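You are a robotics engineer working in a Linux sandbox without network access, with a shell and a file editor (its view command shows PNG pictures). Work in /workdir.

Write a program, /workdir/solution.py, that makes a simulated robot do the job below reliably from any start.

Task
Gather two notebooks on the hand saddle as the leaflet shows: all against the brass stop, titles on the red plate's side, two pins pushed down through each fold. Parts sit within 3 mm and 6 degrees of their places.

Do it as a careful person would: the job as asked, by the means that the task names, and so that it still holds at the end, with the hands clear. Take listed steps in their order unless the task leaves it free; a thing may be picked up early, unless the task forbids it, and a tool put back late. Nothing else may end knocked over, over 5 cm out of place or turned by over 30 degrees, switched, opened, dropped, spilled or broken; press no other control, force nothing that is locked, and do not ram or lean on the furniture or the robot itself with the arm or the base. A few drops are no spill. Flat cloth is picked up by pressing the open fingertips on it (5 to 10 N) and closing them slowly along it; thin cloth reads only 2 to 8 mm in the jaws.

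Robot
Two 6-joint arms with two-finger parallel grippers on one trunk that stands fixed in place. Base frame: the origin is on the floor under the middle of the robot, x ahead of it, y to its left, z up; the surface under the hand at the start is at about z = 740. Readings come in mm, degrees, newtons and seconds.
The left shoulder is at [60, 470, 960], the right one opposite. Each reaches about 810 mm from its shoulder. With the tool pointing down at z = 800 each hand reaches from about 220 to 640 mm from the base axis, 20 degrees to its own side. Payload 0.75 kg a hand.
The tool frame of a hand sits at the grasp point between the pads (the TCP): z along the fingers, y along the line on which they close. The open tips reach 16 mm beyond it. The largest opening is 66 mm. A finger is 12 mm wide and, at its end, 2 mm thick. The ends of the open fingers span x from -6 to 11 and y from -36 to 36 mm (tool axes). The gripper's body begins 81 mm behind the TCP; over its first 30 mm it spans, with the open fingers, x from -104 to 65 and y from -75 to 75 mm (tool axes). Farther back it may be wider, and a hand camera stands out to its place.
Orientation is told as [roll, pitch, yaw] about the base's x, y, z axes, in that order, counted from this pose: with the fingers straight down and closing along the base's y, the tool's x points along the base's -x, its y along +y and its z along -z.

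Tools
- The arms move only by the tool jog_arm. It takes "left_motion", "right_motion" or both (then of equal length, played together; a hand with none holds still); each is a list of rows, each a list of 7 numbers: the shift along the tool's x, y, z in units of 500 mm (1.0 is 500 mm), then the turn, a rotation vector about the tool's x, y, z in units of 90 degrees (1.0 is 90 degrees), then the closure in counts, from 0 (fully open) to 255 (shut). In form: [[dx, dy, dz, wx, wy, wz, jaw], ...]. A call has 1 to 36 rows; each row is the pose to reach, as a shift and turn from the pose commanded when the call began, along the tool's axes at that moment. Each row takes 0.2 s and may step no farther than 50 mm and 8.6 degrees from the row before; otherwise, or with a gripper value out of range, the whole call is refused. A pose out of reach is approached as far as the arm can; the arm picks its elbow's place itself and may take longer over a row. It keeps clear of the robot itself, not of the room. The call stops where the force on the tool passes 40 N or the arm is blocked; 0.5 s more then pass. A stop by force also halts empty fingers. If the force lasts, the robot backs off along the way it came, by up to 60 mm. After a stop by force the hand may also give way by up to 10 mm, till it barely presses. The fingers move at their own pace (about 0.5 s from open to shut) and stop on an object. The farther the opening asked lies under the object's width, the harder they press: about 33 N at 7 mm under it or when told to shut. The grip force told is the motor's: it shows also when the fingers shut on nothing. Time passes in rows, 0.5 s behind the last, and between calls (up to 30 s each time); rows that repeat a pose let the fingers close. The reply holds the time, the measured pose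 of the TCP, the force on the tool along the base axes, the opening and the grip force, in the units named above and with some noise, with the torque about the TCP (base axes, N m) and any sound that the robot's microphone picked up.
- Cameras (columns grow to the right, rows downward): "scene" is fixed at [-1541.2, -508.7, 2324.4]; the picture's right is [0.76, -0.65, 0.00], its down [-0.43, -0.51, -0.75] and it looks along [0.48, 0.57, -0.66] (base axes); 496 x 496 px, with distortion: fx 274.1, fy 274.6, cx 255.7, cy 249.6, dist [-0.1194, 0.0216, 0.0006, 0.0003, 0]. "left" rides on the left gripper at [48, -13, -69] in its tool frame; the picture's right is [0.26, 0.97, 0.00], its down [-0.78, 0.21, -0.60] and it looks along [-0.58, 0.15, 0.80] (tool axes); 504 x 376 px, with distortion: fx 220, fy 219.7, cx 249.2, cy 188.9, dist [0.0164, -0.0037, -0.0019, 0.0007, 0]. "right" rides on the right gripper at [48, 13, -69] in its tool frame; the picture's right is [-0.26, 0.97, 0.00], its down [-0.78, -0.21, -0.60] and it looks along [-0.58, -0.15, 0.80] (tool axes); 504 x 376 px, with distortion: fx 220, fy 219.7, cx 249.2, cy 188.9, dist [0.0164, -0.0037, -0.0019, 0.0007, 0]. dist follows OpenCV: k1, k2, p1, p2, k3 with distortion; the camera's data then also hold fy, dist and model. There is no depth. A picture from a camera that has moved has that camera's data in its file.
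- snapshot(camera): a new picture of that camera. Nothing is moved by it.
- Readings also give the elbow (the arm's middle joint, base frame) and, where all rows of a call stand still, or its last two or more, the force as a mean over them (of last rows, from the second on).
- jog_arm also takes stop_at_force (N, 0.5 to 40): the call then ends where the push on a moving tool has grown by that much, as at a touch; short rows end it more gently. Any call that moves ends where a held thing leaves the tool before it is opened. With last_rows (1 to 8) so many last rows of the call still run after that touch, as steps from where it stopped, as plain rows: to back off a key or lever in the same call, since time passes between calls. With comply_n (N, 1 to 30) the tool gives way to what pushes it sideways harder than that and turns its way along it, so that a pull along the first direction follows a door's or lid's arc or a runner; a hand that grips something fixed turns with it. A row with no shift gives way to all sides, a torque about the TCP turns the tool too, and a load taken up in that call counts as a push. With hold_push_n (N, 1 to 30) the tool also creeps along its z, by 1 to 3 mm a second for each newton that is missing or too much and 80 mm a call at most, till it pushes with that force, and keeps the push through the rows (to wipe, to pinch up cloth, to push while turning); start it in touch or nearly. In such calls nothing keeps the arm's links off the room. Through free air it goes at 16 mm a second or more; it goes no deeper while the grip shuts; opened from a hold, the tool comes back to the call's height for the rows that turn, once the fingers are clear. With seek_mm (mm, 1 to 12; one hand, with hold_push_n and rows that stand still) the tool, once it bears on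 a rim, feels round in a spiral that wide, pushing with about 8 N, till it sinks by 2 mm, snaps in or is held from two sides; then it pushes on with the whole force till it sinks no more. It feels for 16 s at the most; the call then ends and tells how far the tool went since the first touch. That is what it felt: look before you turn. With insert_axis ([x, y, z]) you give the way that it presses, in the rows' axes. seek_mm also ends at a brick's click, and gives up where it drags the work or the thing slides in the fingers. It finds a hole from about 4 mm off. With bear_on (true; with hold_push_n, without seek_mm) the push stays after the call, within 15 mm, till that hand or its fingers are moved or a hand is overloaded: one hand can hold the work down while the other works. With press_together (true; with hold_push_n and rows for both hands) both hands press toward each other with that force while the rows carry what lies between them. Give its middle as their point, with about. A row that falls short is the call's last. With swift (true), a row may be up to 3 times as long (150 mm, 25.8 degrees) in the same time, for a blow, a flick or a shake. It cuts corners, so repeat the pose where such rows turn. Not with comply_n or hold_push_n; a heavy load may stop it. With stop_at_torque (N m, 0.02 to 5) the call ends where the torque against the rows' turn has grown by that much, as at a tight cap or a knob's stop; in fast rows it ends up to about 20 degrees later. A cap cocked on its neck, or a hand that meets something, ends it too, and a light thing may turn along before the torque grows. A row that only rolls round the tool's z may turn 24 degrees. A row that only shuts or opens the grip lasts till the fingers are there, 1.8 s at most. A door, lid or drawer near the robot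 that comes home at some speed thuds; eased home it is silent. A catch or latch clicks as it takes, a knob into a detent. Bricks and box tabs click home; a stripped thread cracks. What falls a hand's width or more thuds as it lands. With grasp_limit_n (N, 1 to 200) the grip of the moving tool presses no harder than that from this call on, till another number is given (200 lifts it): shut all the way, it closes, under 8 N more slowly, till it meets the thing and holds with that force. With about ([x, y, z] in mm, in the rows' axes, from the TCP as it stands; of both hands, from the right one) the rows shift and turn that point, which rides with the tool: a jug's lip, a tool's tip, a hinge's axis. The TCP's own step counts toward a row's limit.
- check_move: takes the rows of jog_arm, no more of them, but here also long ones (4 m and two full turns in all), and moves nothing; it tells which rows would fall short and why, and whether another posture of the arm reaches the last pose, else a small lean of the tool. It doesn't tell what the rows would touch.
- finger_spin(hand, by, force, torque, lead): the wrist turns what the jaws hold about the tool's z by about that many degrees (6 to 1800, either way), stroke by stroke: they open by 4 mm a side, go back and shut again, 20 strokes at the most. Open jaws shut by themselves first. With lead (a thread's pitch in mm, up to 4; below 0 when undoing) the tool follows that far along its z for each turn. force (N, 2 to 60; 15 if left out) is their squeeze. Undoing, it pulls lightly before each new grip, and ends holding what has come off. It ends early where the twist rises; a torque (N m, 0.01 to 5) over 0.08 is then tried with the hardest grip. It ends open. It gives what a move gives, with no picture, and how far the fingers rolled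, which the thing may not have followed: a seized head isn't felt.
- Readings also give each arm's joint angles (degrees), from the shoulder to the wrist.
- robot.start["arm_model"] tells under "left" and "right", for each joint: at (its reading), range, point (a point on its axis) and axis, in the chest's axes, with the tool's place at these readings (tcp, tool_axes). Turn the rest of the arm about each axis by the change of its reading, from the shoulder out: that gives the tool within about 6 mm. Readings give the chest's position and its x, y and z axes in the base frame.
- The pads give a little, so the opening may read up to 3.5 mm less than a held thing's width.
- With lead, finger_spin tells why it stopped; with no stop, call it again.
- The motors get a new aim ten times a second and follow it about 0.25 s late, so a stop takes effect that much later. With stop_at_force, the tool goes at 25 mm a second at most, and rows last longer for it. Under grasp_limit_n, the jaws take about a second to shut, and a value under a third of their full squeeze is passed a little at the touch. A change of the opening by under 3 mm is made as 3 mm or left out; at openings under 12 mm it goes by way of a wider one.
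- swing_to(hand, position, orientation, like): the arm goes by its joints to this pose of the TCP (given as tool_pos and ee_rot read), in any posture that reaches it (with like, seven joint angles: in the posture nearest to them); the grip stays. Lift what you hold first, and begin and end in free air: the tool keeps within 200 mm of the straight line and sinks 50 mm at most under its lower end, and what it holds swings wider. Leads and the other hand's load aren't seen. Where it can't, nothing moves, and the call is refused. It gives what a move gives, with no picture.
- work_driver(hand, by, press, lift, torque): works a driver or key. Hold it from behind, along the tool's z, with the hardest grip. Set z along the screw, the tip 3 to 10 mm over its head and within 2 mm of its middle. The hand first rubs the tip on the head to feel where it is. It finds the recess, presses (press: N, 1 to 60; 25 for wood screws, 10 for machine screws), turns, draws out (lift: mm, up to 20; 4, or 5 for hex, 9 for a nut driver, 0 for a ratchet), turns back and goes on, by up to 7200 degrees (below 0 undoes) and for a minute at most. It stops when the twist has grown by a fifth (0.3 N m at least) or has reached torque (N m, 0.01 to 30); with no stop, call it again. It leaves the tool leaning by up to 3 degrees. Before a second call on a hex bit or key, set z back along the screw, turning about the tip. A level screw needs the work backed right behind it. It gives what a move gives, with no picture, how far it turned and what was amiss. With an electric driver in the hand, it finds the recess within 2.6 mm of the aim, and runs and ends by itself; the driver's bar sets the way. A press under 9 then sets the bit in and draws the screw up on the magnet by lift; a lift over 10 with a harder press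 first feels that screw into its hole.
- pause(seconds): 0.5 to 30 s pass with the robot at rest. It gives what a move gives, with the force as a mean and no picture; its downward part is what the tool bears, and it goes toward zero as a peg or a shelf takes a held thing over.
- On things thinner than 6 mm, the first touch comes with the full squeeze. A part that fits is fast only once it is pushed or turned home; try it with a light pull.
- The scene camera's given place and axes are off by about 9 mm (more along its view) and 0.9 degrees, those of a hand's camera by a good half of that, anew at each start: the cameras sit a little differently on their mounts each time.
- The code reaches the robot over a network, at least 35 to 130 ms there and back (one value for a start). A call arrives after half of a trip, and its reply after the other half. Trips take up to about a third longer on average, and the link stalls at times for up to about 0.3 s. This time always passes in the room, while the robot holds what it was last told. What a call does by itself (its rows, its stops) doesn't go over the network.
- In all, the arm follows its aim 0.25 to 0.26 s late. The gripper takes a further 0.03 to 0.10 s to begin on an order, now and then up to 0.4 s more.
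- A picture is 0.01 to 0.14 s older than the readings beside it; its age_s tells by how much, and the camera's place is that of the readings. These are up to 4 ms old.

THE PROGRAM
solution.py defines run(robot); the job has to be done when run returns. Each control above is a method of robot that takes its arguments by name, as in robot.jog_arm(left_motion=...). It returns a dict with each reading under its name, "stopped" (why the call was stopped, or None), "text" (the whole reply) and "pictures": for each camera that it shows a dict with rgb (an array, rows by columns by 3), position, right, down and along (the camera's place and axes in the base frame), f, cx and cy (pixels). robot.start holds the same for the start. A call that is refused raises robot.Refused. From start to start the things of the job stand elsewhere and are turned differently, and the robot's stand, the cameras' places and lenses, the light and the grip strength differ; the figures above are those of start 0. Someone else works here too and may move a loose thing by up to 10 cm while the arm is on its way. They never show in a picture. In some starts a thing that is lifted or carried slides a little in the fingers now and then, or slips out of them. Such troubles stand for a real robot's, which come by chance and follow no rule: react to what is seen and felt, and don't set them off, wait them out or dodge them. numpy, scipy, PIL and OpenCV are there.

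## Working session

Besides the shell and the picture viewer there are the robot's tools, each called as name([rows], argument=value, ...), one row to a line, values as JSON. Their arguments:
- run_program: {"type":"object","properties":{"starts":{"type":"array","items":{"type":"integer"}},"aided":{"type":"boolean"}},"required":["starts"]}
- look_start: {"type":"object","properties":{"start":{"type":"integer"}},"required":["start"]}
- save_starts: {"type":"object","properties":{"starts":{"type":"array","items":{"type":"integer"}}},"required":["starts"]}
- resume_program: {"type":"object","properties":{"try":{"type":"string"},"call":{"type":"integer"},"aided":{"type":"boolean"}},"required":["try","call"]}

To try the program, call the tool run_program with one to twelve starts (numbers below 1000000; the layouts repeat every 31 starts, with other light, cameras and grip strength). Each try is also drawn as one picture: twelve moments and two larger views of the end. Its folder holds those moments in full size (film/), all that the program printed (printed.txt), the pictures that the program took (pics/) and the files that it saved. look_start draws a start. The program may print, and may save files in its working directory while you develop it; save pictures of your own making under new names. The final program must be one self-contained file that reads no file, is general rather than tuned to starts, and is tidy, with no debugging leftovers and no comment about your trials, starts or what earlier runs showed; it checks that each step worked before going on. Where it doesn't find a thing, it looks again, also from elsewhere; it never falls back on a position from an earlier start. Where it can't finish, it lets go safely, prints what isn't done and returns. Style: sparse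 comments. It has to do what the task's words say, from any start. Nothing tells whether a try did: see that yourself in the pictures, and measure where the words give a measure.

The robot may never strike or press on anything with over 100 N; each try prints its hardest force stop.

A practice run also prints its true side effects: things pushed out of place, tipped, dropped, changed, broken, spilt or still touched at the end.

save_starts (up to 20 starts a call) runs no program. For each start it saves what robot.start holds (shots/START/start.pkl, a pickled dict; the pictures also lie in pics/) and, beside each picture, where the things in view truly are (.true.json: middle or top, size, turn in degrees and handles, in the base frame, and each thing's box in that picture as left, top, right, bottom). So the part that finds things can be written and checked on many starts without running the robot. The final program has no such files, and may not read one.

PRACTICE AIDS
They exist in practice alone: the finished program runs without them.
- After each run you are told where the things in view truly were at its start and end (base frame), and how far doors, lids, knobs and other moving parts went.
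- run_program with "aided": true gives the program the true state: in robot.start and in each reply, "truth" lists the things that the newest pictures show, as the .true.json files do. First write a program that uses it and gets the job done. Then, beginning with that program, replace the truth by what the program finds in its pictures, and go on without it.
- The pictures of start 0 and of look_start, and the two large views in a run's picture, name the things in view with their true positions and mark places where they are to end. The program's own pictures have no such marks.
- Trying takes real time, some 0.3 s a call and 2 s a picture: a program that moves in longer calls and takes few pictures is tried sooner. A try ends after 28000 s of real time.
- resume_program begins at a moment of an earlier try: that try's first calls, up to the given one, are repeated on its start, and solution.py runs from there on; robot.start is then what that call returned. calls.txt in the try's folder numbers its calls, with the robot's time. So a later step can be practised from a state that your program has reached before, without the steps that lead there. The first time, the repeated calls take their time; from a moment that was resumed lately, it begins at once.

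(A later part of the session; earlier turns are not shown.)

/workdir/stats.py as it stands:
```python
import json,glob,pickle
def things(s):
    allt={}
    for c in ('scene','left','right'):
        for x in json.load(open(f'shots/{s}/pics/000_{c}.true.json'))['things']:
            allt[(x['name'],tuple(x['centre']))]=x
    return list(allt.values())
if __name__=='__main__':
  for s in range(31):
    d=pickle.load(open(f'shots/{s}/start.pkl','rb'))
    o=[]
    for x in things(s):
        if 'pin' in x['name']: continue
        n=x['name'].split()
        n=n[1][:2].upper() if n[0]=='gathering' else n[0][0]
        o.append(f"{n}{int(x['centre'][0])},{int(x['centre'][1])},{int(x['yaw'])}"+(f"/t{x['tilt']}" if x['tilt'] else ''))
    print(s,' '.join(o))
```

```bash
cd /workdir && cat src/c_motion.py src/d_plan.py
```

```text
# ---------------------------------------------------------------- moving

def box_points(corners):
    low, high = corners.min(0), corners.max(0)
    points = grid(*[np.linspace(a, b, int(np.ceil((b - a) / 24)) + 1) for a, b in zip(low, high)])
    return points[((points == low) | (points == high)).any(1)]


BODY = np.concatenate([box_points(box) for box in BODY_BOXES])
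HAND_HULLS = [hull(box) for box in BODY_BOXES] + [hull(np.concatenate(finger_hulls(36)))]
FOREARM_HULL = hull(grid((-45, 45), (-45, 45), (-40, FOREARM)))
PIN_AXIS = grid([0], [0], np.linspace(-PIN_LENGTH, 0, 5))
FOLD_RIM = np.concatenate([leaf_points(np.linspace(-70, 70, 8), (0, 43, 86)), leaf_points((-70, 70), (21, 65))])


def finger_points(opening):
    pieces = finger_hulls(opening)
    blades = [piece[:4] + t * (piece[4:] - piece[:4]) for piece in pieces[::2] for t in np.linspace(0, 1, 9)]
    return np.concatenate(blades + pieces[1::2])


def arm_points(hand, tool):
    """Points along the forearm's underside."""
    _, elbow, wrist, _ = links(hand, joints(hand, tool))
    return np.linspace(elbow[:3, 3], wrist[:3, 3], 8) - (0, 0, 40)


def arm_solids(hand, tool):
    return [(tool, h) for h in HAND_HULLS] + [(links(hand, joints(hand, tool))[1], FOREARM_HULL)]


class Obstacles:
    def __init__(self, solids):
        planes = [np.c_[h[:, :3] @ m[:3, :3].T, h[:, 3] - h[:, :3] @ m[:3, :3].T @ m[:3, 3]] for m, h in solids]
        self.starts = np.cumsum([0] + [len(p) for p in planes[:-1]])
        self.planes = np.concatenate(planes)

    def distance(self, points):
        return np.maximum.reduceat(points @ self.planes[:, :3].T + self.planes[:, 3], self.starts, 1).min()


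def sweep(hand, start, goal):
    """Poses on an arc about the shoulder, with the tool turning about the vertical the way that its wrist allows."""
    centre = shoulder(hand) * (1, 1, 0)
    a, b = (np.array([np.hypot(*p[:2]), np.arctan2(p[1], p[0]), p[2]]) for p in (start[:3, 3] - centre, goal[:3, 3] - centre))
    change = goal[:3, :3] @ start[:3, :3].T
    yaw = np.degrees(np.arctan2(change[1, 0] - change[0, 1], change[0, 0] + change[1, 1]))
    options = []
    for whole in (yaw, yaw - np.copysign(360, yaw)):
        rest = Rotation.from_matrix(turn(2, -whole)[:3, :3] @ change).as_rotvec()
        count = int(max(np.linalg.norm(goal[:3, 3] - start[:3, 3]) / 15, abs(whole) / 4, np.linalg.norm(rest) * 20)) + 2
        path = []
        for t in np.linspace(0, 1, count):
            radius, angle, z = a + t * (b - a)
            rot = turn(2, t * whole)[:3, :3] @ Rotation.from_rotvec(t * rest).as_matrix() @ start[:3, :3]
            path.append(within_reach(hand, pose(rot, centre + (radius * np.cos(angle), radius * np.sin(angle), z))))
        q = joints(hand, np.array(path))
        options.append((max(np.abs(np.diff(q, axis=0)).max(), 12) + 100 * (q > JOINT_HIGH).any(), abs(whole), path))
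    if min(option[0] for option in options) < 20:
        return min(options, key=lambda option: option[:2])[2]
    ends = joints(hand, np.array([within_reach(hand, start), within_reach(hand, goal)]))
    return [forward(hand, q) for q in np.linspace(*ends, int(np.abs(ends[1] - ends[0]).max() / 3) + 2)]


def line(start, goal):
    step = untwist(inv(start) @ goal)
    count = int(max(np.linalg.norm(step[3:]) / 8, np.linalg.norm(step[:3]) / 3)) + 2
    return [blend(start, goal, t) for t in np.linspace(0, 1, count)]


def raised(m, height):
    return shift(z=height) @ m


class Arm:
    """One arm. Its joints rest within a band of friction round their command, so commands lead by that much."""

    SAG = np.array([0, 0.16, 0.14, 0, 0.3, 0])
    BAND, BAND_LOAD = np.array([0.19, 0.1, 0.18, 0.18, 0.3, 0.18]), np.array([0, 0.11, 0.035, 0, 0, 0])

    def __init__(self, robot, scene, hand):
        self.robot, self.scene, self.hand = robot, scene, hand
        self.nominal_mount = inv(read_pose(robot.start, hand)) @ camera_pose(robot.start["pictures"][hand])
        self.command, self.bias, self.jaw, self.held = None, np.zeros(6), 0, None
        self.read(robot.start)

    def read(self, reply):
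        self.reply = reply
        for hand in HANDS:
            self.scene.readings[hand] = joints(hand, read_pose(reply, hand))
            self.scene.openings[hand] = reply[hand + "_opening"]
        return reply

    @property
    def q(self):
        return self.scene.readings[self.hand]

    @property
    def tool(self):
        return self.scene.tool(self.hand)

    @property
    def opening(self):
        return self.scene.openings[self.hand]

    @property
    def holds(self):
        return self.jaw == 255 and self.opening > 1.6

    @property
    def force(self):
        return np.array(self.reply[self.hand + "_wrist_force"])

    def friction(self, q):
        """Middle and half width of the band in which reading minus command lies."""
        load = gravity_load(self.hand, q)
        return self.SAG * load + self.bias, self.BAND + self.BAND_LOAD * np.abs(load)

    def snap(self):
        picture = self.robot.snapshot(camera=self.hand)["pictures"][self.hand]
        self.scene.readings[self.hand] = joints(self.hand, camera_pose(picture) @ inv(self.nominal_mount))
        view = View(self.hand, picture, dict(self.scene.readings), dict(self.scene.openings))
        if self.hand in self.scene.mounts:
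            view.mask_fingers(self.scene.mounts[self.hand])
        return view

    def swing(self, m):
        angles = Rotation.from_matrix((m @ inv(DOWN))[:3, :3]).as_euler("xyz", degrees=True)
        q = joints(self.hand, m)
        self.read(self.robot.swing_to(hand=self.hand, position=m[:3, 3].tolist(), orientation=angles.tolist(),
                                      like=np.insert(q, 2, 0).tolist()))
        self.command = q

    def play(self, commands, **options):
        """Sends joint commands as rows; tells whether they all ran."""
        poses, last = [], self.command
        for q in commands:
            step = untwist(inv(forward(self.hand, last)) @ forward(self.hand, q))
            count = int(max(np.linalg.norm(step[:3]) / 8, np.linalg.norm(step[3:]) / 46)) + 1
            poses += list(np.linspace(last, q, count + 1)[1:])
            last = q
        for first in range(0, len(poses), 36):
            back, part = inv(forward(self.hand, self.command)), poses[first:first + 36]
            steps = [untwist(back @ forward(self.hand, q)) for q in part]
            rows = [(s[3:] / 500).tolist() + (s[:3] / 90).tolist() + [self.jaw] for s in steps]
            self.read(self.robot.jog_arm(**{self.hand + "_motion": rows}, **options))
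            self.command = part[-1]
            if self.reply["stopped"]:
                self.command = self.q - self.friction(self.q)[0]
                return False
        return True

    def follow(self, path, speed=1.0, free=True, **options):
        """Moves through true tool poses; speed 1 is about 130 mm or 33 degrees a second."""
        track = np.array([self.q] + [self.scene.joints_for(self.hand, within_reach(self.hand, m)) for m in path[1:]])
        steps = [untwist(inv(a) @ b) for a, b in zip(path, path[1:])]
        run = np.r_[0, np.cumsum([max(np.linalg.norm(s[3:]) / 26, np.linalg.norm(s[:3]) / 6.5) + 1e-6 for s in steps])]
        count = int(run[-1] / speed) + 2
        ease = np.linspace(0, 1, count + 1)
        ease -= np.sin(2 * np.pi * ease) / (2 * np.pi) * min(0.6, 3 / count)
        track = np.array([np.interp(ease * run[-1], run, column) for column in track.T]).T
        way, mark, commands = np.zeros(6), self.q.copy(), []
        middle, band = self.friction(self.q)
        lead = np.clip((self.command - self.q + middle) / band, -1, 1)
        for q in track[1:]:
            moved = np.abs(q - mark) > 0.06
            way[moved] = lead[moved] = np.sign(q - mark)[moved]
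            mark[moved] = q[moved]
            middle, band = self.friction(q)
            commands.append(q - middle + band * lead)
        before = self.q
        if not self.play(commands + commands[-1:], **options):
            return False
        if free and stretch(self.hand, path[-1]) < 590:
            self.bias += np.where((np.abs(self.q - before) > 1) & (way != 0), 0.25 * (self.q - track[-1]), 0)
        return True

    def go(self, goal, speed=1.0, **options):
        return self.follow(line(self.tool, goal), speed, **options)

    def step(self, change, moved):
        """Turns the joints by small angles and leaves the command in the middle of their friction."""
        target = self.q + change
        middle, band = self.friction(target)
        done = self.play([target - middle + band * np.sign(change)] * 3 + [target - middle])
        self.bias += np.where(moved & done, 0.2 * np.clip(self.q - target, -0.4, 0.4), 0)
        return done

    def trim(self, goal, point=TIP, tolerance=(1.0, 1.0, 2.5), tries=4, axes=np.eye(3)):
        """Small joint steps that bring a point of the tool to its goal, within a tolerance along each of the axes."""
        scale = np.r_[1.6 / np.array(tolerance), np.full(3, 0.6)]

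        def error(m):
            return scale * np.r_[axes @ apply(m, point),
                                 Rotation.from_matrix(m[:3, :3] @ goal[:3, :3].T).as_rotvec(degrees=True)]

        for _ in range(tries):
            tool = self.tool
            miss = axes @ (apply(goal, point) - apply(tool, point))
            if np.linalg.norm(miss[:2] / tolerance[:2]) < 1 and abs(miss[2]) < tolerance[2]:
                break
            jac = np.array([error(self.scene.tool(self.hand, self.q + d * 0.01)) - error(tool) for d in np.eye(6)]).T * 100
            wanted, used = error(goal) - error(tool), np.array([1, abs(miss[2]) > max(3.3, tolerance[2]), 1, 1, 1, 1], float)
            for _ in range(2):
                change = used * np.linalg.solve((jac * used).T @ (jac * used) + np.eye(6), (jac * used).T @ wanted)
                used *= np.abs(change) > 0.04
            if not self.step(change * used, np.arange(6) != 1):
                break

    def sink_axes(self, place):
        """Rows of axes at a place; turning the shoulder alone moves a point there along the third."""
        out = unit(place - shoulder(self.hand))
        across = unit(np.cross((0, 0, 1), out))
        return np.array([out, across, np.cross(out, across)])

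    def sink(self, depth):
        """Lowers the tool by the shoulder alone, the steadiest way to go straight down at the shoulder's height."""
        lever = np.linalg.norm((self.tool[:3, 3] - shoulder(self.hand))[:2])
        middle, band = self.friction(self.q)
        command = self.q - middle
        command[1] += band[1] + np.degrees(depth / lever)
        return self.play([command] * 2)

    def open_to(self, opening):
        """Sets the opening for the next move."""
        self.jaw = int(round(255 * (1 - opening / OPEN)))

    def grip(self, opening, force=None):
        self.open_to(opening)
        self.play([self.command] * (7 if force else 3), **({"grasp_limit_n": force} if force else {}))

    def points(self):
        """The hand and what it holds, in the tool's frame."""
        parts = [BODY, finger_points(self.opening)]
        if self.held:
            parts.append(apply(self.held.local, PIN_AXIS if self.held.kind == "pin" else FOLD_RIM))
        return np.concatenate(parts)

    def travel(self, goal, speed=1.0):
        """Up, over and down to the goal, as low as is safe."""
        start, points = self.tool, self.points()
        other = HANDS[self.hand == "left"]
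        obstacles = Obstacles(self.scene.solids([self.held]) + arm_solids(other, self.scene.tool(other)))
        for height in range(860, 1101, 20):
            ends = [raised(m, max(height - m[2, 3], 0)) for m in (start, goal)]
            over = sweep(self.hand, *ends)
            if all(obstacles.distance(np.r_[apply(m, points), arm_points(self.hand, m)]) > 28 for m in over):
                break
        expect(self.follow(line(start, ends[0])[:-1] + over + line(ends[1], goal)[1:], speed),
               f"the {self.hand} arm was stopped on its way")

# ---------------------------------------------------------------- choosing grasps

PINCH_DEPTH, FOLD_OPENING = 3.0, 40.0
Plan = namedtuple("Plan", "cost hand grasp goal")


def strain(hand, tools, margin=0):
    """How awkward each tool pose is; infinite where the arm cannot take it."""
    q, reach = joints(hand, tools), stretch(hand, tools) + margin
    room = np.minimum(q - JOINT_LOW, JOINT_HIGH - q).min(-1)
    cost = (np.maximum(reach - 575, 0) / 16) ** 2 + (np.maximum(20 - room, 0) / 10) ** 2
    return np.where((reach < REACH) & (room > 6), cost, np.inf)


def ridge_grasps(depth, acrosses, offsets, scales):
    """Tool poses in a fold's frame, by their leans along and across the ridge, and what speaks against each."""
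    rows = grid(np.arange(-60, 61, 5), acrosses, offsets, (1, -1))
    poses = [shift(offset, 0, FOLD_HEIGHT - depth) @ turn(0, across) @ turn(1, along) @ turn(2, 90 - 90 * side) @ DOWN
             @ shift(*-TIP + (4.9 * side * np.clip(along / 15, -1, 1), 0, 0)) for along, across, offset, side in rows]
    return np.array(poses), ((rows[:, :3] / scales) ** 2).sum(1)


PINCHES = ridge_grasps(PINCH_DEPTH, np.arange(-12, 13, 4), (-12, -6, 0, 6, 12), (32, 3.5, 8))
DRAGS = ridge_grasps(13, np.arange(-32, 33, 4), np.arange(-54, 55, 18), (32, 10, 40))


def clearance(hand, tool, opening, obstacles, others):
    """Least room round the hand: the body to everything, the fingers to all but what they work on."""
    body = np.r_[apply(tool, BODY), arm_points(hand, tool)]
    return min(obstacles.distance(body) - 4, others.distance(apply(tool, finger_points(opening))))


def crowding(room):
    return np.inf if room < 5 else (max(18 - room, 0) / 7) ** 2


def plan_carry(scene, fold, start, goals, grasps=PINCHES, bound=30.0):
    """The cheapest way to take a fold from start to one of the goals, which are pairs of cost and pose."""
    poses, costs = grasps
    saddle = scene.things[1]
    rest = Obstacles(scene.solids([fold]))
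    beside = Obstacles([solid for solid in scene.solids([fold] + [t for t in scene.things if t.parent is saddle])
                        if solid[1] is not saddle.shape.hulls[1]])
    own = Obstacles([(np.eye(4), fold.shape.hulls[0])])
    options = []
    for hand in HANDS:
        pick = costs + strain(hand, start @ poses)
        usable = np.flatnonzero(pick < bound)
        for extra, goal in goals if len(usable) else ():
            cost = pick[usable] + extra + strain(hand, goal @ poses[usable])
            if goal[2, 3] > BOARD_Z + 20:
                stop = apply(inv(goal), scene.frame(saddle)[:3, 3])
                cost += 1.2 * (poses[usable, 0, 0] * stop[0] < 0)
            options += [Plan(c, hand, poses[k], goal) for c, k in zip(cost, usable) if c < bound]
    best = Plan(np.inf, None, None, None)
    for plan in sorted(options, key=lambda option: option.cost)[:2500]:
        cost = plan.cost
        if cost >= best.cost:
            break
        cost += crowding(own.distance(apply(plan.grasp, BODY)) + 2)
        for place in (start, plan.goal):
            if cost < best.cost:
                cost += crowding(clearance(plan.hand, place @ plan.grasp, FOLD_OPENING, rest, beside))
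        if cost < best.cost:
            best = plan._replace(cost=cost)
    return best


def plan_relay(scene, fold, goals):
    """As plan_carry, but to a free place on the board from which the fold can reach a goal."""
    start, board = scene.frame(fold), scene.frame(scene.things[0])
    rest = Obstacles([solid for solid in scene.solids([fold, scene.things[0]]) if solid[1] is not TABLE])
    poses, costs = PINCHES
    picks = {hand: costs + strain(hand, start @ poses) for hand in HANDS}
    ends = {hand: costs + np.min([extra + strain(hand, goal @ poses) for extra, goal in goals], 0) for hand in HANDS}

    def guess(table, place):
        likely = {hand: np.argsort(table[hand])[:120] for hand in HANDS if np.isfinite(table[hand]).any()}
        return min([(table[hand][k] + strain(hand, place @ poses[k])).min() for hand, k in likely.items()], default=np.inf)

    places = []
    for x, y, yaw in grid(np.arange(-240, 241, 30), np.arange(-120, 121, 10), np.arange(0, 180, 22.5)):
        place = board @ standing(x, y, yaw, 0)
        rim = apply(place, FOLD_RIM)
        if (np.abs(apply(inv(board), rim)[:, :2]) > (412, 152)).any():
            continue
        room = rest.distance(rim)
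        for place in (place, place @ turn(2, 180)) if room > 7 else ():
            places.append((guess(picks, place) + guess(ends, place) + (max(45 - room, 0) / 18) ** 2, place))
    best = Plan(np.inf, None, None, None)
    for cost, place in sorted(places, key=lambda item: item[0])[:10]:
        if cost < best.cost:
            first = plan_carry(scene, fold, start, [(0, place)])
            cost = first.cost + plan_carry(scene, fold, place, goals).cost
            best = first._replace(cost=cost) if cost < best.cost else best
    return best


PIN_OPENING = 34.0
PIN_GRIP_DEPTH = 12.0


def pin_grasp(azimuth, lean):
    """Tool pose in a pin's frame; the wrist leans toward the azimuth, the camera below it."""
    return shift(z=-PIN_GRIP_DEPTH) @ turn(2, azimuth + 180) @ DOWN @ turn(1, -lean) @ shift(*-TIP)


PIN_LEANS, AZIMUTHS = np.arange(10, 66, 5), np.arange(0, 360, 10)
PIN_GRASPS = np.array([[pin_grasp(azimuth, lean) for azimuth in AZIMUTHS] for lean in PIN_LEANS])


def best_pin_grasp(scene, hand, pin, place, row, rise, margin):
    """Cost and tool pose for holding a pin at this place, and up to rise above it, with one of the leans."""
    tools, rest = place @ PIN_GRASPS[row], Obstacles(scene.solids([pin]))
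    beside = Obstacles(scene.solids([pin] + [t for t in scene.things if t.kind in FOLDS and t.parent]))
    costs = np.maximum(strain(hand, tools, margin), strain(hand, raised(tools, rise), margin))
    costs = costs + stretch(hand, tools) / 60 - min(stretch(hand, tools)) / 60
    best = (np.inf, None)
    for k in np.argsort(costs):
        if costs[k] >= best[0]:
            break
        best = min(best, (costs[k] + crowding(clearance(hand, tools[k], PIN_OPENING, rest, beside) + 3), tools[k]),
                   key=lambda option: option[0])
    return best


def plan_pin(scene, pins, seat):
    """The cheapest cost, hand, pin, lean and tool poses for taking it and for pushing it into the seat."""
    best = (np.inf, None, None, None, None, None)
    for hand in HANDS:
        for row, lean in enumerate(PIN_LEANS):
            cost, push = best_pin_grasp(scene, hand, None, seat, row, 50, 12)
            cost += ((lean - 20) / 20) ** 2
            for pin in pins if cost < best[0] else ():
                more, take = best_pin_grasp(scene, hand, pin, shift(*scene.frame(pin)[:3, 3]), row, 25, 0)
                if cost + more < best[0]:
                    best = (cost + more, hand, pin, row, take, push)
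    return best


def viewpoint(scene, hand, target, wish, distance, solids=()):
    """A free tool pose whose camera sees the target, from about the direction that wish rates lowest."""
    rows = grid(np.arange(0, 360, 15), (12, 24, 38, 52, 66, 80, 89), (0.85, 1, 1.25, 1.6, 2), np.arange(0, 360, 30))
    aim = Rotation.from_euler("ZYZ", np.c_[rows[:, 0], 270 - rows[:, 1], rows[:, 3]], degrees=True).as_matrix()
    toward = -aim[:, :, 2]
    cameras = np.tile(np.eye(4), (len(rows), 1, 1))
    cameras[:, :3, :3], cameras[:, :3, 3] = aim @ turn(0, -10)[:3, :3], target + toward * rows[:, 2:3] * distance
    tools = cameras @ inv(scene.mounts[hand])
    costs = wish(toward) + strain(hand, tools) + (np.log(rows[:, 2]) / 0.3) ** 2
    costs += np.linalg.norm(joints(hand, tools) - scene.readings[hand], axis=1) / 120 + 1.5 * (tools[:, 2, 2] > -0.35)
    obstacles = Obstacles(scene.solids() + list(solids))
    screens, points = Obstacles(list(solids)) if solids else None, np.r_[BODY, finger_points(OPEN)]
    for k in np.argsort(costs)[:min(np.isfinite(costs).sum(), 1500)]:
        if obstacles.distance(np.r_[apply(tools[k], points), arm_points(hand, tools[k])]) < 32:
            continue
        if screens and screens.distance(np.linspace(cameras[k, :3, 3], target, 15)[:-2]) < 6:
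            continue
        return tools[k]
    return None
```

```bash
cd /workdir && ls dev runs && cat dev/build.py dev/tail.py dev/g5.py
```

```text
dev:
ba0.py
ba1.py
base.py
boxcal.py
build.py
col.py
col2.py
e1.py
e2.py
e3.py
e4.py
e5.py
e6.py
fing.py
fing2.py
fit0.py
fr.py
g1.py
g2.py
g3.py
g4.py
g5.py
hv.py
k1.py
k2.py
mont.py
n.sh
ov0.py
p1.py
rp.py
s.sh
show.py
sv.py
t1.py
t2.py
t3.py
t4.py
tail.py

runs:
002_start1
004_start0
005_start1
006_start1
007_start0
007_start1
008_start0
009_start12
009_start13
009_start14
009_start18
009_start26
009_start3
009_start4
009_start5
010_start0
011_start0
012_start0
013_start0
014_start0
015_start0
016_start0
017_start0
018_start0
019_start0
020_start1
020_start2
020_start3
020_start4
020_start7
020_start8
021_start2
022_start2
023_start2
024_start2
024_start3
024_start4
025_start4
026_start2
026_start4
027_start2
027_start4
028_start1
028_start2
028_start4
028_start5
029_start17
029_start2
029_start3
029_start4
029_start5
029_start9
# python3 dev/build.py [log.pkl N] [extra.py]: dev build; python3 dev/build.py final: clean build
import sys,glob,re,os
def source(): return ''.join(open(f).read() for f in sorted(glob.glob('/workdir/src/*.py')))
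def dev(replay=None,extra=''): return source()+extra+open('/workdir/dev/tail.py').read()+f"REPLAY={replay!r}\n"
if __name__=='__main__':
    a=sys.argv[1:]
    if a==['final']: s=re.sub(r'(?m)^ *(note|check)\(.*\n','',source())
    else:
        extra=open(a.pop()).read() if a and a[-1].endswith('.py') else ''
        s=dev((os.path.abspath(a[0]),int(a[1])) if a else None,extra)
    open('/workdir/solution.py','w').write(s); compile(s,'s','exec')

# ---- dev harness
import pickle, os, sys, traceback, time
np.set_printoptions(suppress=True,precision=1,linewidth=200,floatmode='fixed')
REC=None
np.set_printoptions(legacy='1.25')
def odd(job,thing):
    o=[f'{t.colour}{t.support:.2f}/{t.samples}' for t in job.scene.things if t is not thing and t.tracked and t.parent not in HANDS and t.samples>=20 and t.support<.45]
    return ['odd']+o if o else []
def note(*a):
    if not a: return
    if REC is None or REC.r is None: print(f"[{len(REC.log) if REC else ''}]",*a)
    elif len(REC.log)>=len(REC.old):
        with open('notes.txt','a') as f: print(f"[{len(REC.log)}]",*a,file=f)
def describe(g):
    if g is None: return ''
    z=-g[:3,2]; return f"along{np.degrees(np.arcsin(z[0])):.0f} across{np.degrees(np.arctan2(z[1],z[2])):.0f} off{apply(g,TIP)[0]:.0f} cam{np.sign(g[0,0]):+.0f}"
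def true_thing(thing,sc):
    c=apply(sc.frame(thing),(0,0,{'saddle':72,'pin':-30,'board':5}.get(thing.kind,43)))
    L=[x for x in REC.truth if x['name'].endswith(thing.kind) and (thing.kind in('saddle','board') or thing.colour in x['name'])]
    return min(L,key=lambda x:np.linalg.norm(x['centre']-c)) if L else None
def check(tag,job,thing):
    sc=job.scene; S=sc.frame(job.saddle); m=inv(S)@sc.frame(thing); k={'pin':-30}.get(thing.kind,43)
    o=f"{tag} {thing.colour} sup{thing.support:.2f}/{thing.samples} S{job.saddle.support:.2f}/{job.saddle.samples} est{apply(m,(0,0,k))} rpy{(Rotation.from_matrix(m[:3,:3]).as_euler('xyz',degrees=True)+90)%180-90}"
    t,s=true_thing(thing,sc),true_thing(job.saddle,sc)
    if t and s:
        yaw=s['yaw']+180*(np.cos(np.radians(s['yaw']-heading(S)))<0)
        o+=f" true{apply(inv(standing(*s['centre'][:2],yaw)),t['centre'])} y{(t['yaw']-yaw+90)%180-90:.0f} t{t['tilt']}"
    for h in HANDS:
        if job.arms[h].held: o+=f" F{job.arms[h].force} o{job.arms[h].opening}"
    note(o)
    if HOOK: HOOK(tag,job,thing)
HOOK=None
def verdict(T):
    S=[x for x in T if x['name'].endswith('saddle')]
    if not S: return 'no saddle'
    B=inv(standing(*S[0]['centre'][:2],S[0]['yaw'])); good=0; bad=[]
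    for x in T:
        c=apply(B,x['centre']); n=x['name']; dy=(x.get('yaw',0)-S[0]['yaw']+180)%360-180
        if n.endswith('register pin'): e=min(np.linalg.norm(c-(a,0,127)) for a in(-109,-39,39,109)); a=x['tilt']
        elif 'folded' in n:
            z=dict(white=84,yellow=88,blue=92).get(n.split()[0],96); xs=dict(teal=[-74],purple=[74]).get(n.split()[0],[-74,74])
            e=min(np.linalg.norm(c-(a,0,z)) for a in xs); a=max(x['tilt'],abs(dy if z==96 else (dy+90)%180-90))
        else: continue
        if e<2.4 and a<5: good+=1
        else: bad.append(f"{n.split()[0]}{c.round().astype(int)}a{a:.0f}")
    return f"GOOD {good} bad {' '.join(bad[:4])}"
def _pack(r):
    r=dict(r)
    if r.get('pictures'): r['pictures']={k:dict(v,rgb=cv2.imencode('.png',np.asarray(v['rgb']))[1]) for k,v in r['pictures'].items()}
    return r
def _unpack(r):
    r=dict(r)
    if r.get('pictures'): r['pictures']={k:dict(v,rgb=cv2.imdecode(v['rgb'],1)) for k,v in r['pictures'].items()}
    return r
class EndOfLog(BaseException): pass
class Recorder:
    def __init__(s,robot,old=None,n=None):
        s.r=robot; s.log=[]; s.old=old['log'][:n] if old else []; s.truth=[]
        s.start=_unpack(old['start']) if old else robot.start
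        s.Refused=robot.Refused if robot else type('Refused',(Exception,),{})
    def __getattr__(s,name):
        def call(**kw):
            def is_trim(n,kw):
                r=kw.get('left_motion') or kw.get('right_motion'); return n=='jog_arm' and len(r) in(2,4) and np.allclose(r[0],r[1])
            def key(n,kw):
                r=kw.get('left_motion') or kw.get('right_motion')
                return (n,kw.get('camera')) if not r else ('left_motion' in kw,is_trim(n,kw),r[0][6],'grasp_limit_n' in kw)
            k=len(s.log); j=k
            while j<len(s.old) and key(*s.old[j][:2])!=key(name,kw) and s.old[j][0]!='snapshot' and not(is_trim(name,kw)): j+=1
            if j<len(s.old) and key(*s.old[j][:2])==key(name,kw) or j==len(s.old): s.log+=s.old[k:j]; k=j
            if k<len(s.old) and name=='jog_arm' and key(*s.old[k][:2])!=key(name,kw):
                return [e[2] for e in s.log if e[0]!='snapshot' and not isinstance(e[2],str)][-1]
            if k<len(s.old):
                if s.old[k][0]!=name: print('DIVERGED at',k,s.old[k][0],name); raise EndOfLog
                s.log.append(s.old[k]); r=s.old[k][2]
                if isinstance(r,str): raise s.Refused(r)
                r=_unpack(r)
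            else:
                if s.r is None: raise EndOfLog
                try: r=getattr(s.r,name)(**kw)
                except s.Refused as e: s.log.append((name,kw,str(e))); note('REFUSED',name,e); raise
                s.log.append((name,kw,_pack(r)))
            if r.get('stopped'): note('STOPPED',r['stopped'])
            if r.get('truth') and name=='snapshot':
                t=r['truth']; s.truth=t['things'] if isinstance(t,dict) else t
            return r
        return call
_follow=Arm.follow
def _fo(self,*a,**k):
    if REC.old and len(REC.log)>=len(REC.old) and not getattr(self,'live',0):
        self.live=1; self.bias=np.zeros(6); self.command=self.q-self.friction(self.q)[0]
    return _follow(self,*a,**k)
Arm.follow=_fo
_run=run
def run(robot):
    global REC
    REC=Recorder(robot,*((pickle.load(open(REPLAY[0],'rb')),REPLAY[1]) if REPLAY else ()))
    t0=time.process_time()
    try: _run(REC)
    except EndOfLog: pass
    except Exception as e:
        note(traceback.format_exc()); print('EXC',len(REC.log),repr(e))
    finally:
        if robot and 'truth' in robot.start: REC.old=[]; REC.snapshot(camera='scene'); print(verdict(REC.truth))
        note('cpu',round(time.process_time()-t0))
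        if robot: pickle.dump(dict(start=_pack(REC.start),log=REC.log),open('log.pkl','wb'))

def gather(self,fold,half,layer):
    scene=self.scene
    def G(depth,along,across,off):
        c=np.array([3.2+4.9*np.clip(along/15,-1,1)*-1*SGN,0,16])
        return shift(off,0,FOLD_HEIGHT-depth)@turn(0,across)@turn(1,along)@DOWN@shift(*-c)
    SGN=1; homes={}
    if apply(G(40,30,0,0),[(-1.7,0,16),(8.1,0,16)])[:,2].min()<FOLD_HEIGHT-41: SGN=-1
    for colour,hand,force,depth,along,across,off,speed in TRIALS:
        arm=self.take_over(hand); fold=max([t for t in scene.things if t.colour==colour],key=lambda t:t.local[1,3]*SIDE[hand]); ob=Obstacles(scene.solids([fold]))
        flip=max((0,180),key=lambda s:(scene.frame(fold)@turn(2,s))[:3,0]@unit(scene.frame(fold)[:3,3]-shoulder(hand)))
        F=lambda: scene.frame(fold)@turn(2,flip)
        g=G(depth,along,across,off)
        if not(np.isfinite(strain(hand,F()@g)) and clearance(hand,F()@g,40,ob,ob)>4): note('skip',force,depth,along,across,off); continue
        arm.jaw=100; (arm.travel if np.linalg.norm((arm.tool-F()@g)[:3,3])>100 else arm.go)(raised(F()@g,depth+25)); self.look(arm,fold,(1,1,3,4,4,1))
        if fold.support<.6: note('lost',fold.support); continue
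        if np.linalg.norm((F()@inv(homes.setdefault(0,F())))[:3,3]*0+F()[:3,3]-homes[0][:3,3])>45: note('far'); break
        arm.go(F()@g,.4); arm.trim(F()@g,tolerance=(1.2,1.2,2),tries=2); p0=arm.tool.copy()
        if force>0: arm.grip(0,force)
        else:
            arm.jaw=int(round(255*(1+force/66))); arm.play([arm.command]*5,grasp_limit_n=200)
        o=[arm.opening,f"({arm.reply[hand+'_finger_force']:.0f}N)"]; ok=True
        def see():
            arm.snap(); tt=true_thing(fold,scene); o.append(f"t{tt['tilt']}"+('' if tt['centre'][2]>805 else 'LOW'))
        for h in (12,30):
            if ok: ok=arm.go(raised(p0,h),speed if h<20 else .4); o.append(arm.opening)
        p1=raised(p0,30); tip=pose(F()[:3,:3],apply(p1,TIP))
        if ok:
            o.append(f"({arm.reply[hand+'_finger_force']:.0f}N)")
            ok=arm.follow(line(arm.tool,raised(p0,110))+line(raised(p0,110),p1)[1:],1.3); o.append(arm.opening)
        if ok:
            P=[p1]+[raised(tip@turn(*a)@inv(tip)@p1,25) for a in ((0,8),(0,-8),(1,-10),(2,20),(2,-20))]+[p1]
            ok=arm.follow([p1]+sum([line(a,b)[1:] for a,b in zip(P,P[1:])],[]),1.0); o.append(arm.opening)
        if ok:
            see()
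            ok=arm.go(raised(p0,(o[0]-arm.opening)/.73+1),.3)
        note('TRIAL',force,depth,along,across,off,speed,'|',*o,'' if ok else 'XXX')
        arm.grip(40); arm.go(raised(p0,depth+25),.5)
    raise EndOfLog
Job.gather=gather
TRIALS=[('blue','right',f,d,al,ac,o,s) for al,ac,o,d,s in [(0,0,0,5,.08),(-25,0,0,5,.08),(-45,0,0,5,.08),(-25,0,-8,5,.08),(-25,6,0,5,.08),(0,0,-15,5,.08),(-25,0,0,7,.3),(0,-7,0,5,.08)] for f in (-1.3,-.3,20)]
```

```bash
cd /workdir && cat dev/t2.py && cat dev/s.sh dev/n.sh && python3 stats.py | head -70
```

```text
# planner on true layouts
import sys,time; sys.path[:0]=['.','dev']
import build; exec(build.dev())
from stats import things as truth
for s in map(int,sys.argv[1:]) if sys.argv[1:] else range(31):
    t0=time.time(); sc=Scene(STOCK); th=truth(s); o=[]
    th=list(th)
    for t in sc.things:
        x=[x for x in th if x['name'].endswith(t.kind) and (t.kind in('board','saddle') or t.colour in x['name'])]
        if not x: continue
        x=x[0]; th.remove(x)
        t.local=standing(*x['centre'][:2],x['yaw'],812 if t.kind=='pin' else 752)
    job=Job.__new__(Job); job.scene=sc; job.saddle=sc.things[1]; S=sc.frame(job.saddle); job.stacks={-1:[],1:[]}
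    D=lambda g:','.join(__import__('re').findall(r'-?\d+',describe(g))[:3])
    for layer,colours in enumerate(LAYERS):
        lh=1 if S[1,0]>0 else -1
        for half in (lh,-lh)[::1 if layer%2 else -1]:
            fold=max([t for t in sc.things if t.colour==colours[half>0] and t.parent is None],key=lambda t:sc.frame(t)[1,3]*half*lh)
            goals=job.goals(fold,half); txt=fold.colour[0]
            for _ in range(4):
                direct=plan_carry(sc,fold,sc.frame(fold),goals); relay=plan_relay(sc,fold,goals) if direct.cost>5 else direct
                p=direct if direct.cost<=relay.cost+3 else relay
                if not p.hand: txt+='FAIL'; break
                txt+=f"{p.hand[0].upper()}{p.cost:.0f}"
                if p is direct:
                    m=inv(S)@p.goal; gap=abs(m[0,3])-74; roll=np.degrees(np.arcsin(m[1,2]))
                    if p.cost>4.5: txt+=f"({D(p.grasp)};r{abs(roll):.0f})"
                    if gap>10:
                        seat=S@shift(half*74,0,SEAT_HEIGHTS[layer]); q=plan_carry(sc,fold,S@shift(half*gap)@inv(S)@seat,[(0,seat)],DRAGS); txt+=f"s{q.cost:.0f}"
                    break
                fold.local=p.goal; txt+='>'
            sc.put(fold,shift(half*74,0,SEAT_HEIGHTS[layer]),np.ones(6),job.saddle); o.append(txt); job.stacks[half].append(fold)
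    print(s,' '.join(o),f"{time.time()-t0:.0f}s",flush=True)
#!/bin/bash
# one-line-per-event digest: s.sh run [from to]
dev/n.sh $1 ${2:-0} ${3:-99999} 400 | awk '
/ pinch /{printf "%s%s ", ($3=="True"?"s":"d"), $4; next}
/ lifted /{printf ">%s ", $3; next}
/ plan /{printf "\n%s ", substr($0,1,75); next}
/TROUBLE/{sub(/TROUBLE (the )?/,""); printf "!!%s ", $0; next}
/STOPPED/{printf "%s%s ", $1, ($0~/left the tool/?"LEFT":"STOP"); next}
/ survey /{printf "%sSV ", $1; next}
/ MISS/{printf "MISS "; next}
/ left /{match($0,/est\[[^]]*\]/); e=substr($0,RSTART,RLENGTH); match($0,/true\[[^]]*\]/); printf "%s%s ", e, substr($0,RSTART,RLENGTH); next}
/ odd /{o++; next}
END{print "odd",o}'
#!/bin/bash
# compact notes: n.sh run from to
awk -F'[][]' -v a=${2:-0} -v b=${3:-99999} '{k=$2+0} k>=a&&k<=b' runs/$1/notes.txt | sed -E 's/\[ +/[/g; s/ +/ /g; s/([0-9])\.0([] ])/\1\2/g' | cut -c1-${4:-160}
0 SA511,14,-89 w342,332,-89 w601,-355,-39 y341,-108,42 y594,333,75 b447,303,-89 b350,-308,-89 t344,162,-89 p455,-277,-89 BO451,13,-89
1 SA541,4,105 w312,288,-80 w603,-272,71/t11 y286,-140,-92/t11 y613,280,70/t11 b441,286,-90 b323,-347,-54 t344,112,9 p441,-312,88 BO440,-4,-90
2 SA522,53,-85 w330,357,-85 w591,-233,-85 y370,-111,-85 y526,378,88 b437,336,-85 b409,-350,95 t351,164,-179 p496,-216,-99 BO462,47,-85
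3 SA505,-41,-92 w343,345,-83 w609,-333,114/t11 y357,-183,-20 y615,313,-77/t11 b470,301,59 b331,-356,-92 t371,89,69 p437,-329,-92 BO445,-40,-92
4 SA497,-80,-85 w342,315,-90 w615,-347,178/t9 y325,-162,-135 y595,343,49 b448,335,113 b340,-325,-90 t370,141,-90 p461,-340,-74 BO446,-5,-90
5 SA578,67,118 w374,365,-88 w623,-238,-92 y383,-79,85 y646,410,-82/t11 b504,438,101 b361,-316,-70 t333,169,-97/t11 p513,-349,-60 BO488,48,-88
6 SA599,48,-102 w416,346,-91 w633,-271,-124 y402,-69,169 y628,352,-86 b520,315,-91 b427,-329,-96 t405,125,-14 p515,-265,-91 BO518,25,-91
7 SA509,23,-92 w353,393,99 w616,-261,-20/t8 y339,-120,-92 y610,363,-24 b461,315,-92 b321,-361,-93 t367,168,-12 p436,-304,91 BO450,25,-92
8 SA560,42,-90 w395,362,-90 w649,-304,155 y395,-108,-90 y641,305,90/t11 b500,332,-90 b370,-325,114 t395,192,-90 p493,-214,73 BO500,42,-90
9 SA538,-16,-70 w346,304,-91 w589,-259,178 y336,-166,-91 y574,338,-142 b450,272,-91 b329,-365,-114 t302,134,102 p457,-331,-88 BO444,-18,-91
10 SA549,0,-91 w376,323,-108 w634,-295,-85/t11 y370,-143,23 y641,350,-137 b500,311,-75 b371,-352,-96 t400,135,43 p482,-288,-91 BO489,2,-91
11 SA559,39,72 w346,364,-91 w565,-273,78 y340,-106,-91 y565,309,126 b450,333,-91 b322,-315,-119 t334,205,102 p456,-251,86 BO447,43,-91
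12 SA511,60,-89 w328,403,135 w576,-210,18 y351,-68,-153 y579,435,178 b556,322,-17 b336,-331,-79 t331,249,-155 p455,-231,-89 BO451,59,-89
13 SA490,19,100 w291,376,-94/t11 w581,-369,-178 y336,-141,-90 y566,256,174 b514,385,-10 b418,-373,-2 t312,208,91 p483,-240,89 BO442,9,-90
14 SA646,137,-96 w456,427,-91 w674,-274,-49 y451,-43,-91 y679,430,-95 b561,396,-91 b431,-268,121 t450,235,-71 p555,-184,-91 BO558,106,-91
15 SA543,41,-109 w321,342,-90 w590,-347,-165 y354,-108,119 y583,382,-162 b427,313,-90 b321,-387,-93 t335,143,141 p430,-267,-90 BO428,23,-90
16 SA500,7,-92 w344,331,-92 w602,-234,86/t11 y331,-139,-92 y616,267,-80/t11 b488,347,-123 b311,-399,57 t325,148,-16 p453,-333,65 BO440,8,-92
17 SA596,67,-87 w314,261,-81/t11 w602,-293,-102 y367,-144,-176 y595,411,7 b456,351,99 b359,-317,112 t460,186,-98 p489,-261,-87 BO475,29,-87
18 SA568,19,118 w386,357,-91 w634,-251,79/t11 y378,-113,-91 y625,304,58 b490,325,-91 b375,-283,-91 t369,191,-100 p476,-367,87 BO486,35,-91
19 SA487,82,94 w325,402,-65 w617,-273,54/t9 y328,-75,-100 y553,333,-91 b448,334,-91 b315,-247,64 t358,170,-104 p470,-328,75 BO444,44,-91
20 SA501,8,-92 w350,335,-92 w571,-374,-16 y330,-135,-92 y569,375,-68 b453,300,-92 b303,-370,105 t320,153,-80 p429,-279,-92 BO441,11,-92
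21 SA527,-24,-93 w358,305,51 w605,-253,173 y354,-166,-93 y581,311,-85 b481,268,-93 b363,-329,78 t369,134,-93 p533,-393,-123 BO467,-21,-93
22 SA511,68,-89 w334,435,-92 w589,-226,-48 y332,-82,68 y590,366,-157 b434,446,83 b361,-275,76 t349,207,107 p456,-223,-89 BO451,67,-89
23 SA567,68,-86 w338,384,89/t11 w609,-179,-86 y413,-93,-86 y633,312,-155 b516,439,-23 b425,-263,-86 t376,196,141 p528,-225,-86 BO507,64,-86
24 SA545,62,66 w317,384,80 w608,-295,-131 y357,-124,-103 y586,354,-103 b444,332,-88 b370,-257,-173 t320,186,117 p477,-380,-80 BO462,23,-87
25 SA509,48,-88 w333,362,-88 w604,-313,43 y329,-123,-84 y607,418,117/t11 b481,438,-83 b356,-278,-88 t339,192,-88 p460,-244,-88 BO449,46,-88
26 SA547,-29,80 w382,378,125 w616,-322,-168 y352,-119,111 y628,288,1 b548,400,160 b381,-312,-91 t388,158,-91 p487,-284,-91 BO491,6,-91
27 SA518,49,-94 w365,331,-100 w545,-243,-94 y333,-83,-160 y606,327,110 b477,342,-94 b333,-260,-94 t380,180,179 p440,-236,-94 BO458,53,-94
28 SA501,-20,-90 w335,347,78 w566,-312,159 y352,-119,172 y620,286,-51/t8 b441,270,-90 b336,-340,-90 t333,99,-127 p441,-310,-90 BO441,-20,-90
29 SA519,15,-88 w342,328,-88 w589,-315,106 y367,-134,-167 y620,365,-14/t8 b433,346,98 b371,-362,-105 t338,137,-1 p471,-277,-88 BO460,13,-88
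30 SA522,12,-91 w352,419,82 w593,-316,-54 y340,-120,-105 y590,245,-179 b468,303,-91 b327,-319,-99 t331,158,64 p447,-255,95 BO462,14,-91
```

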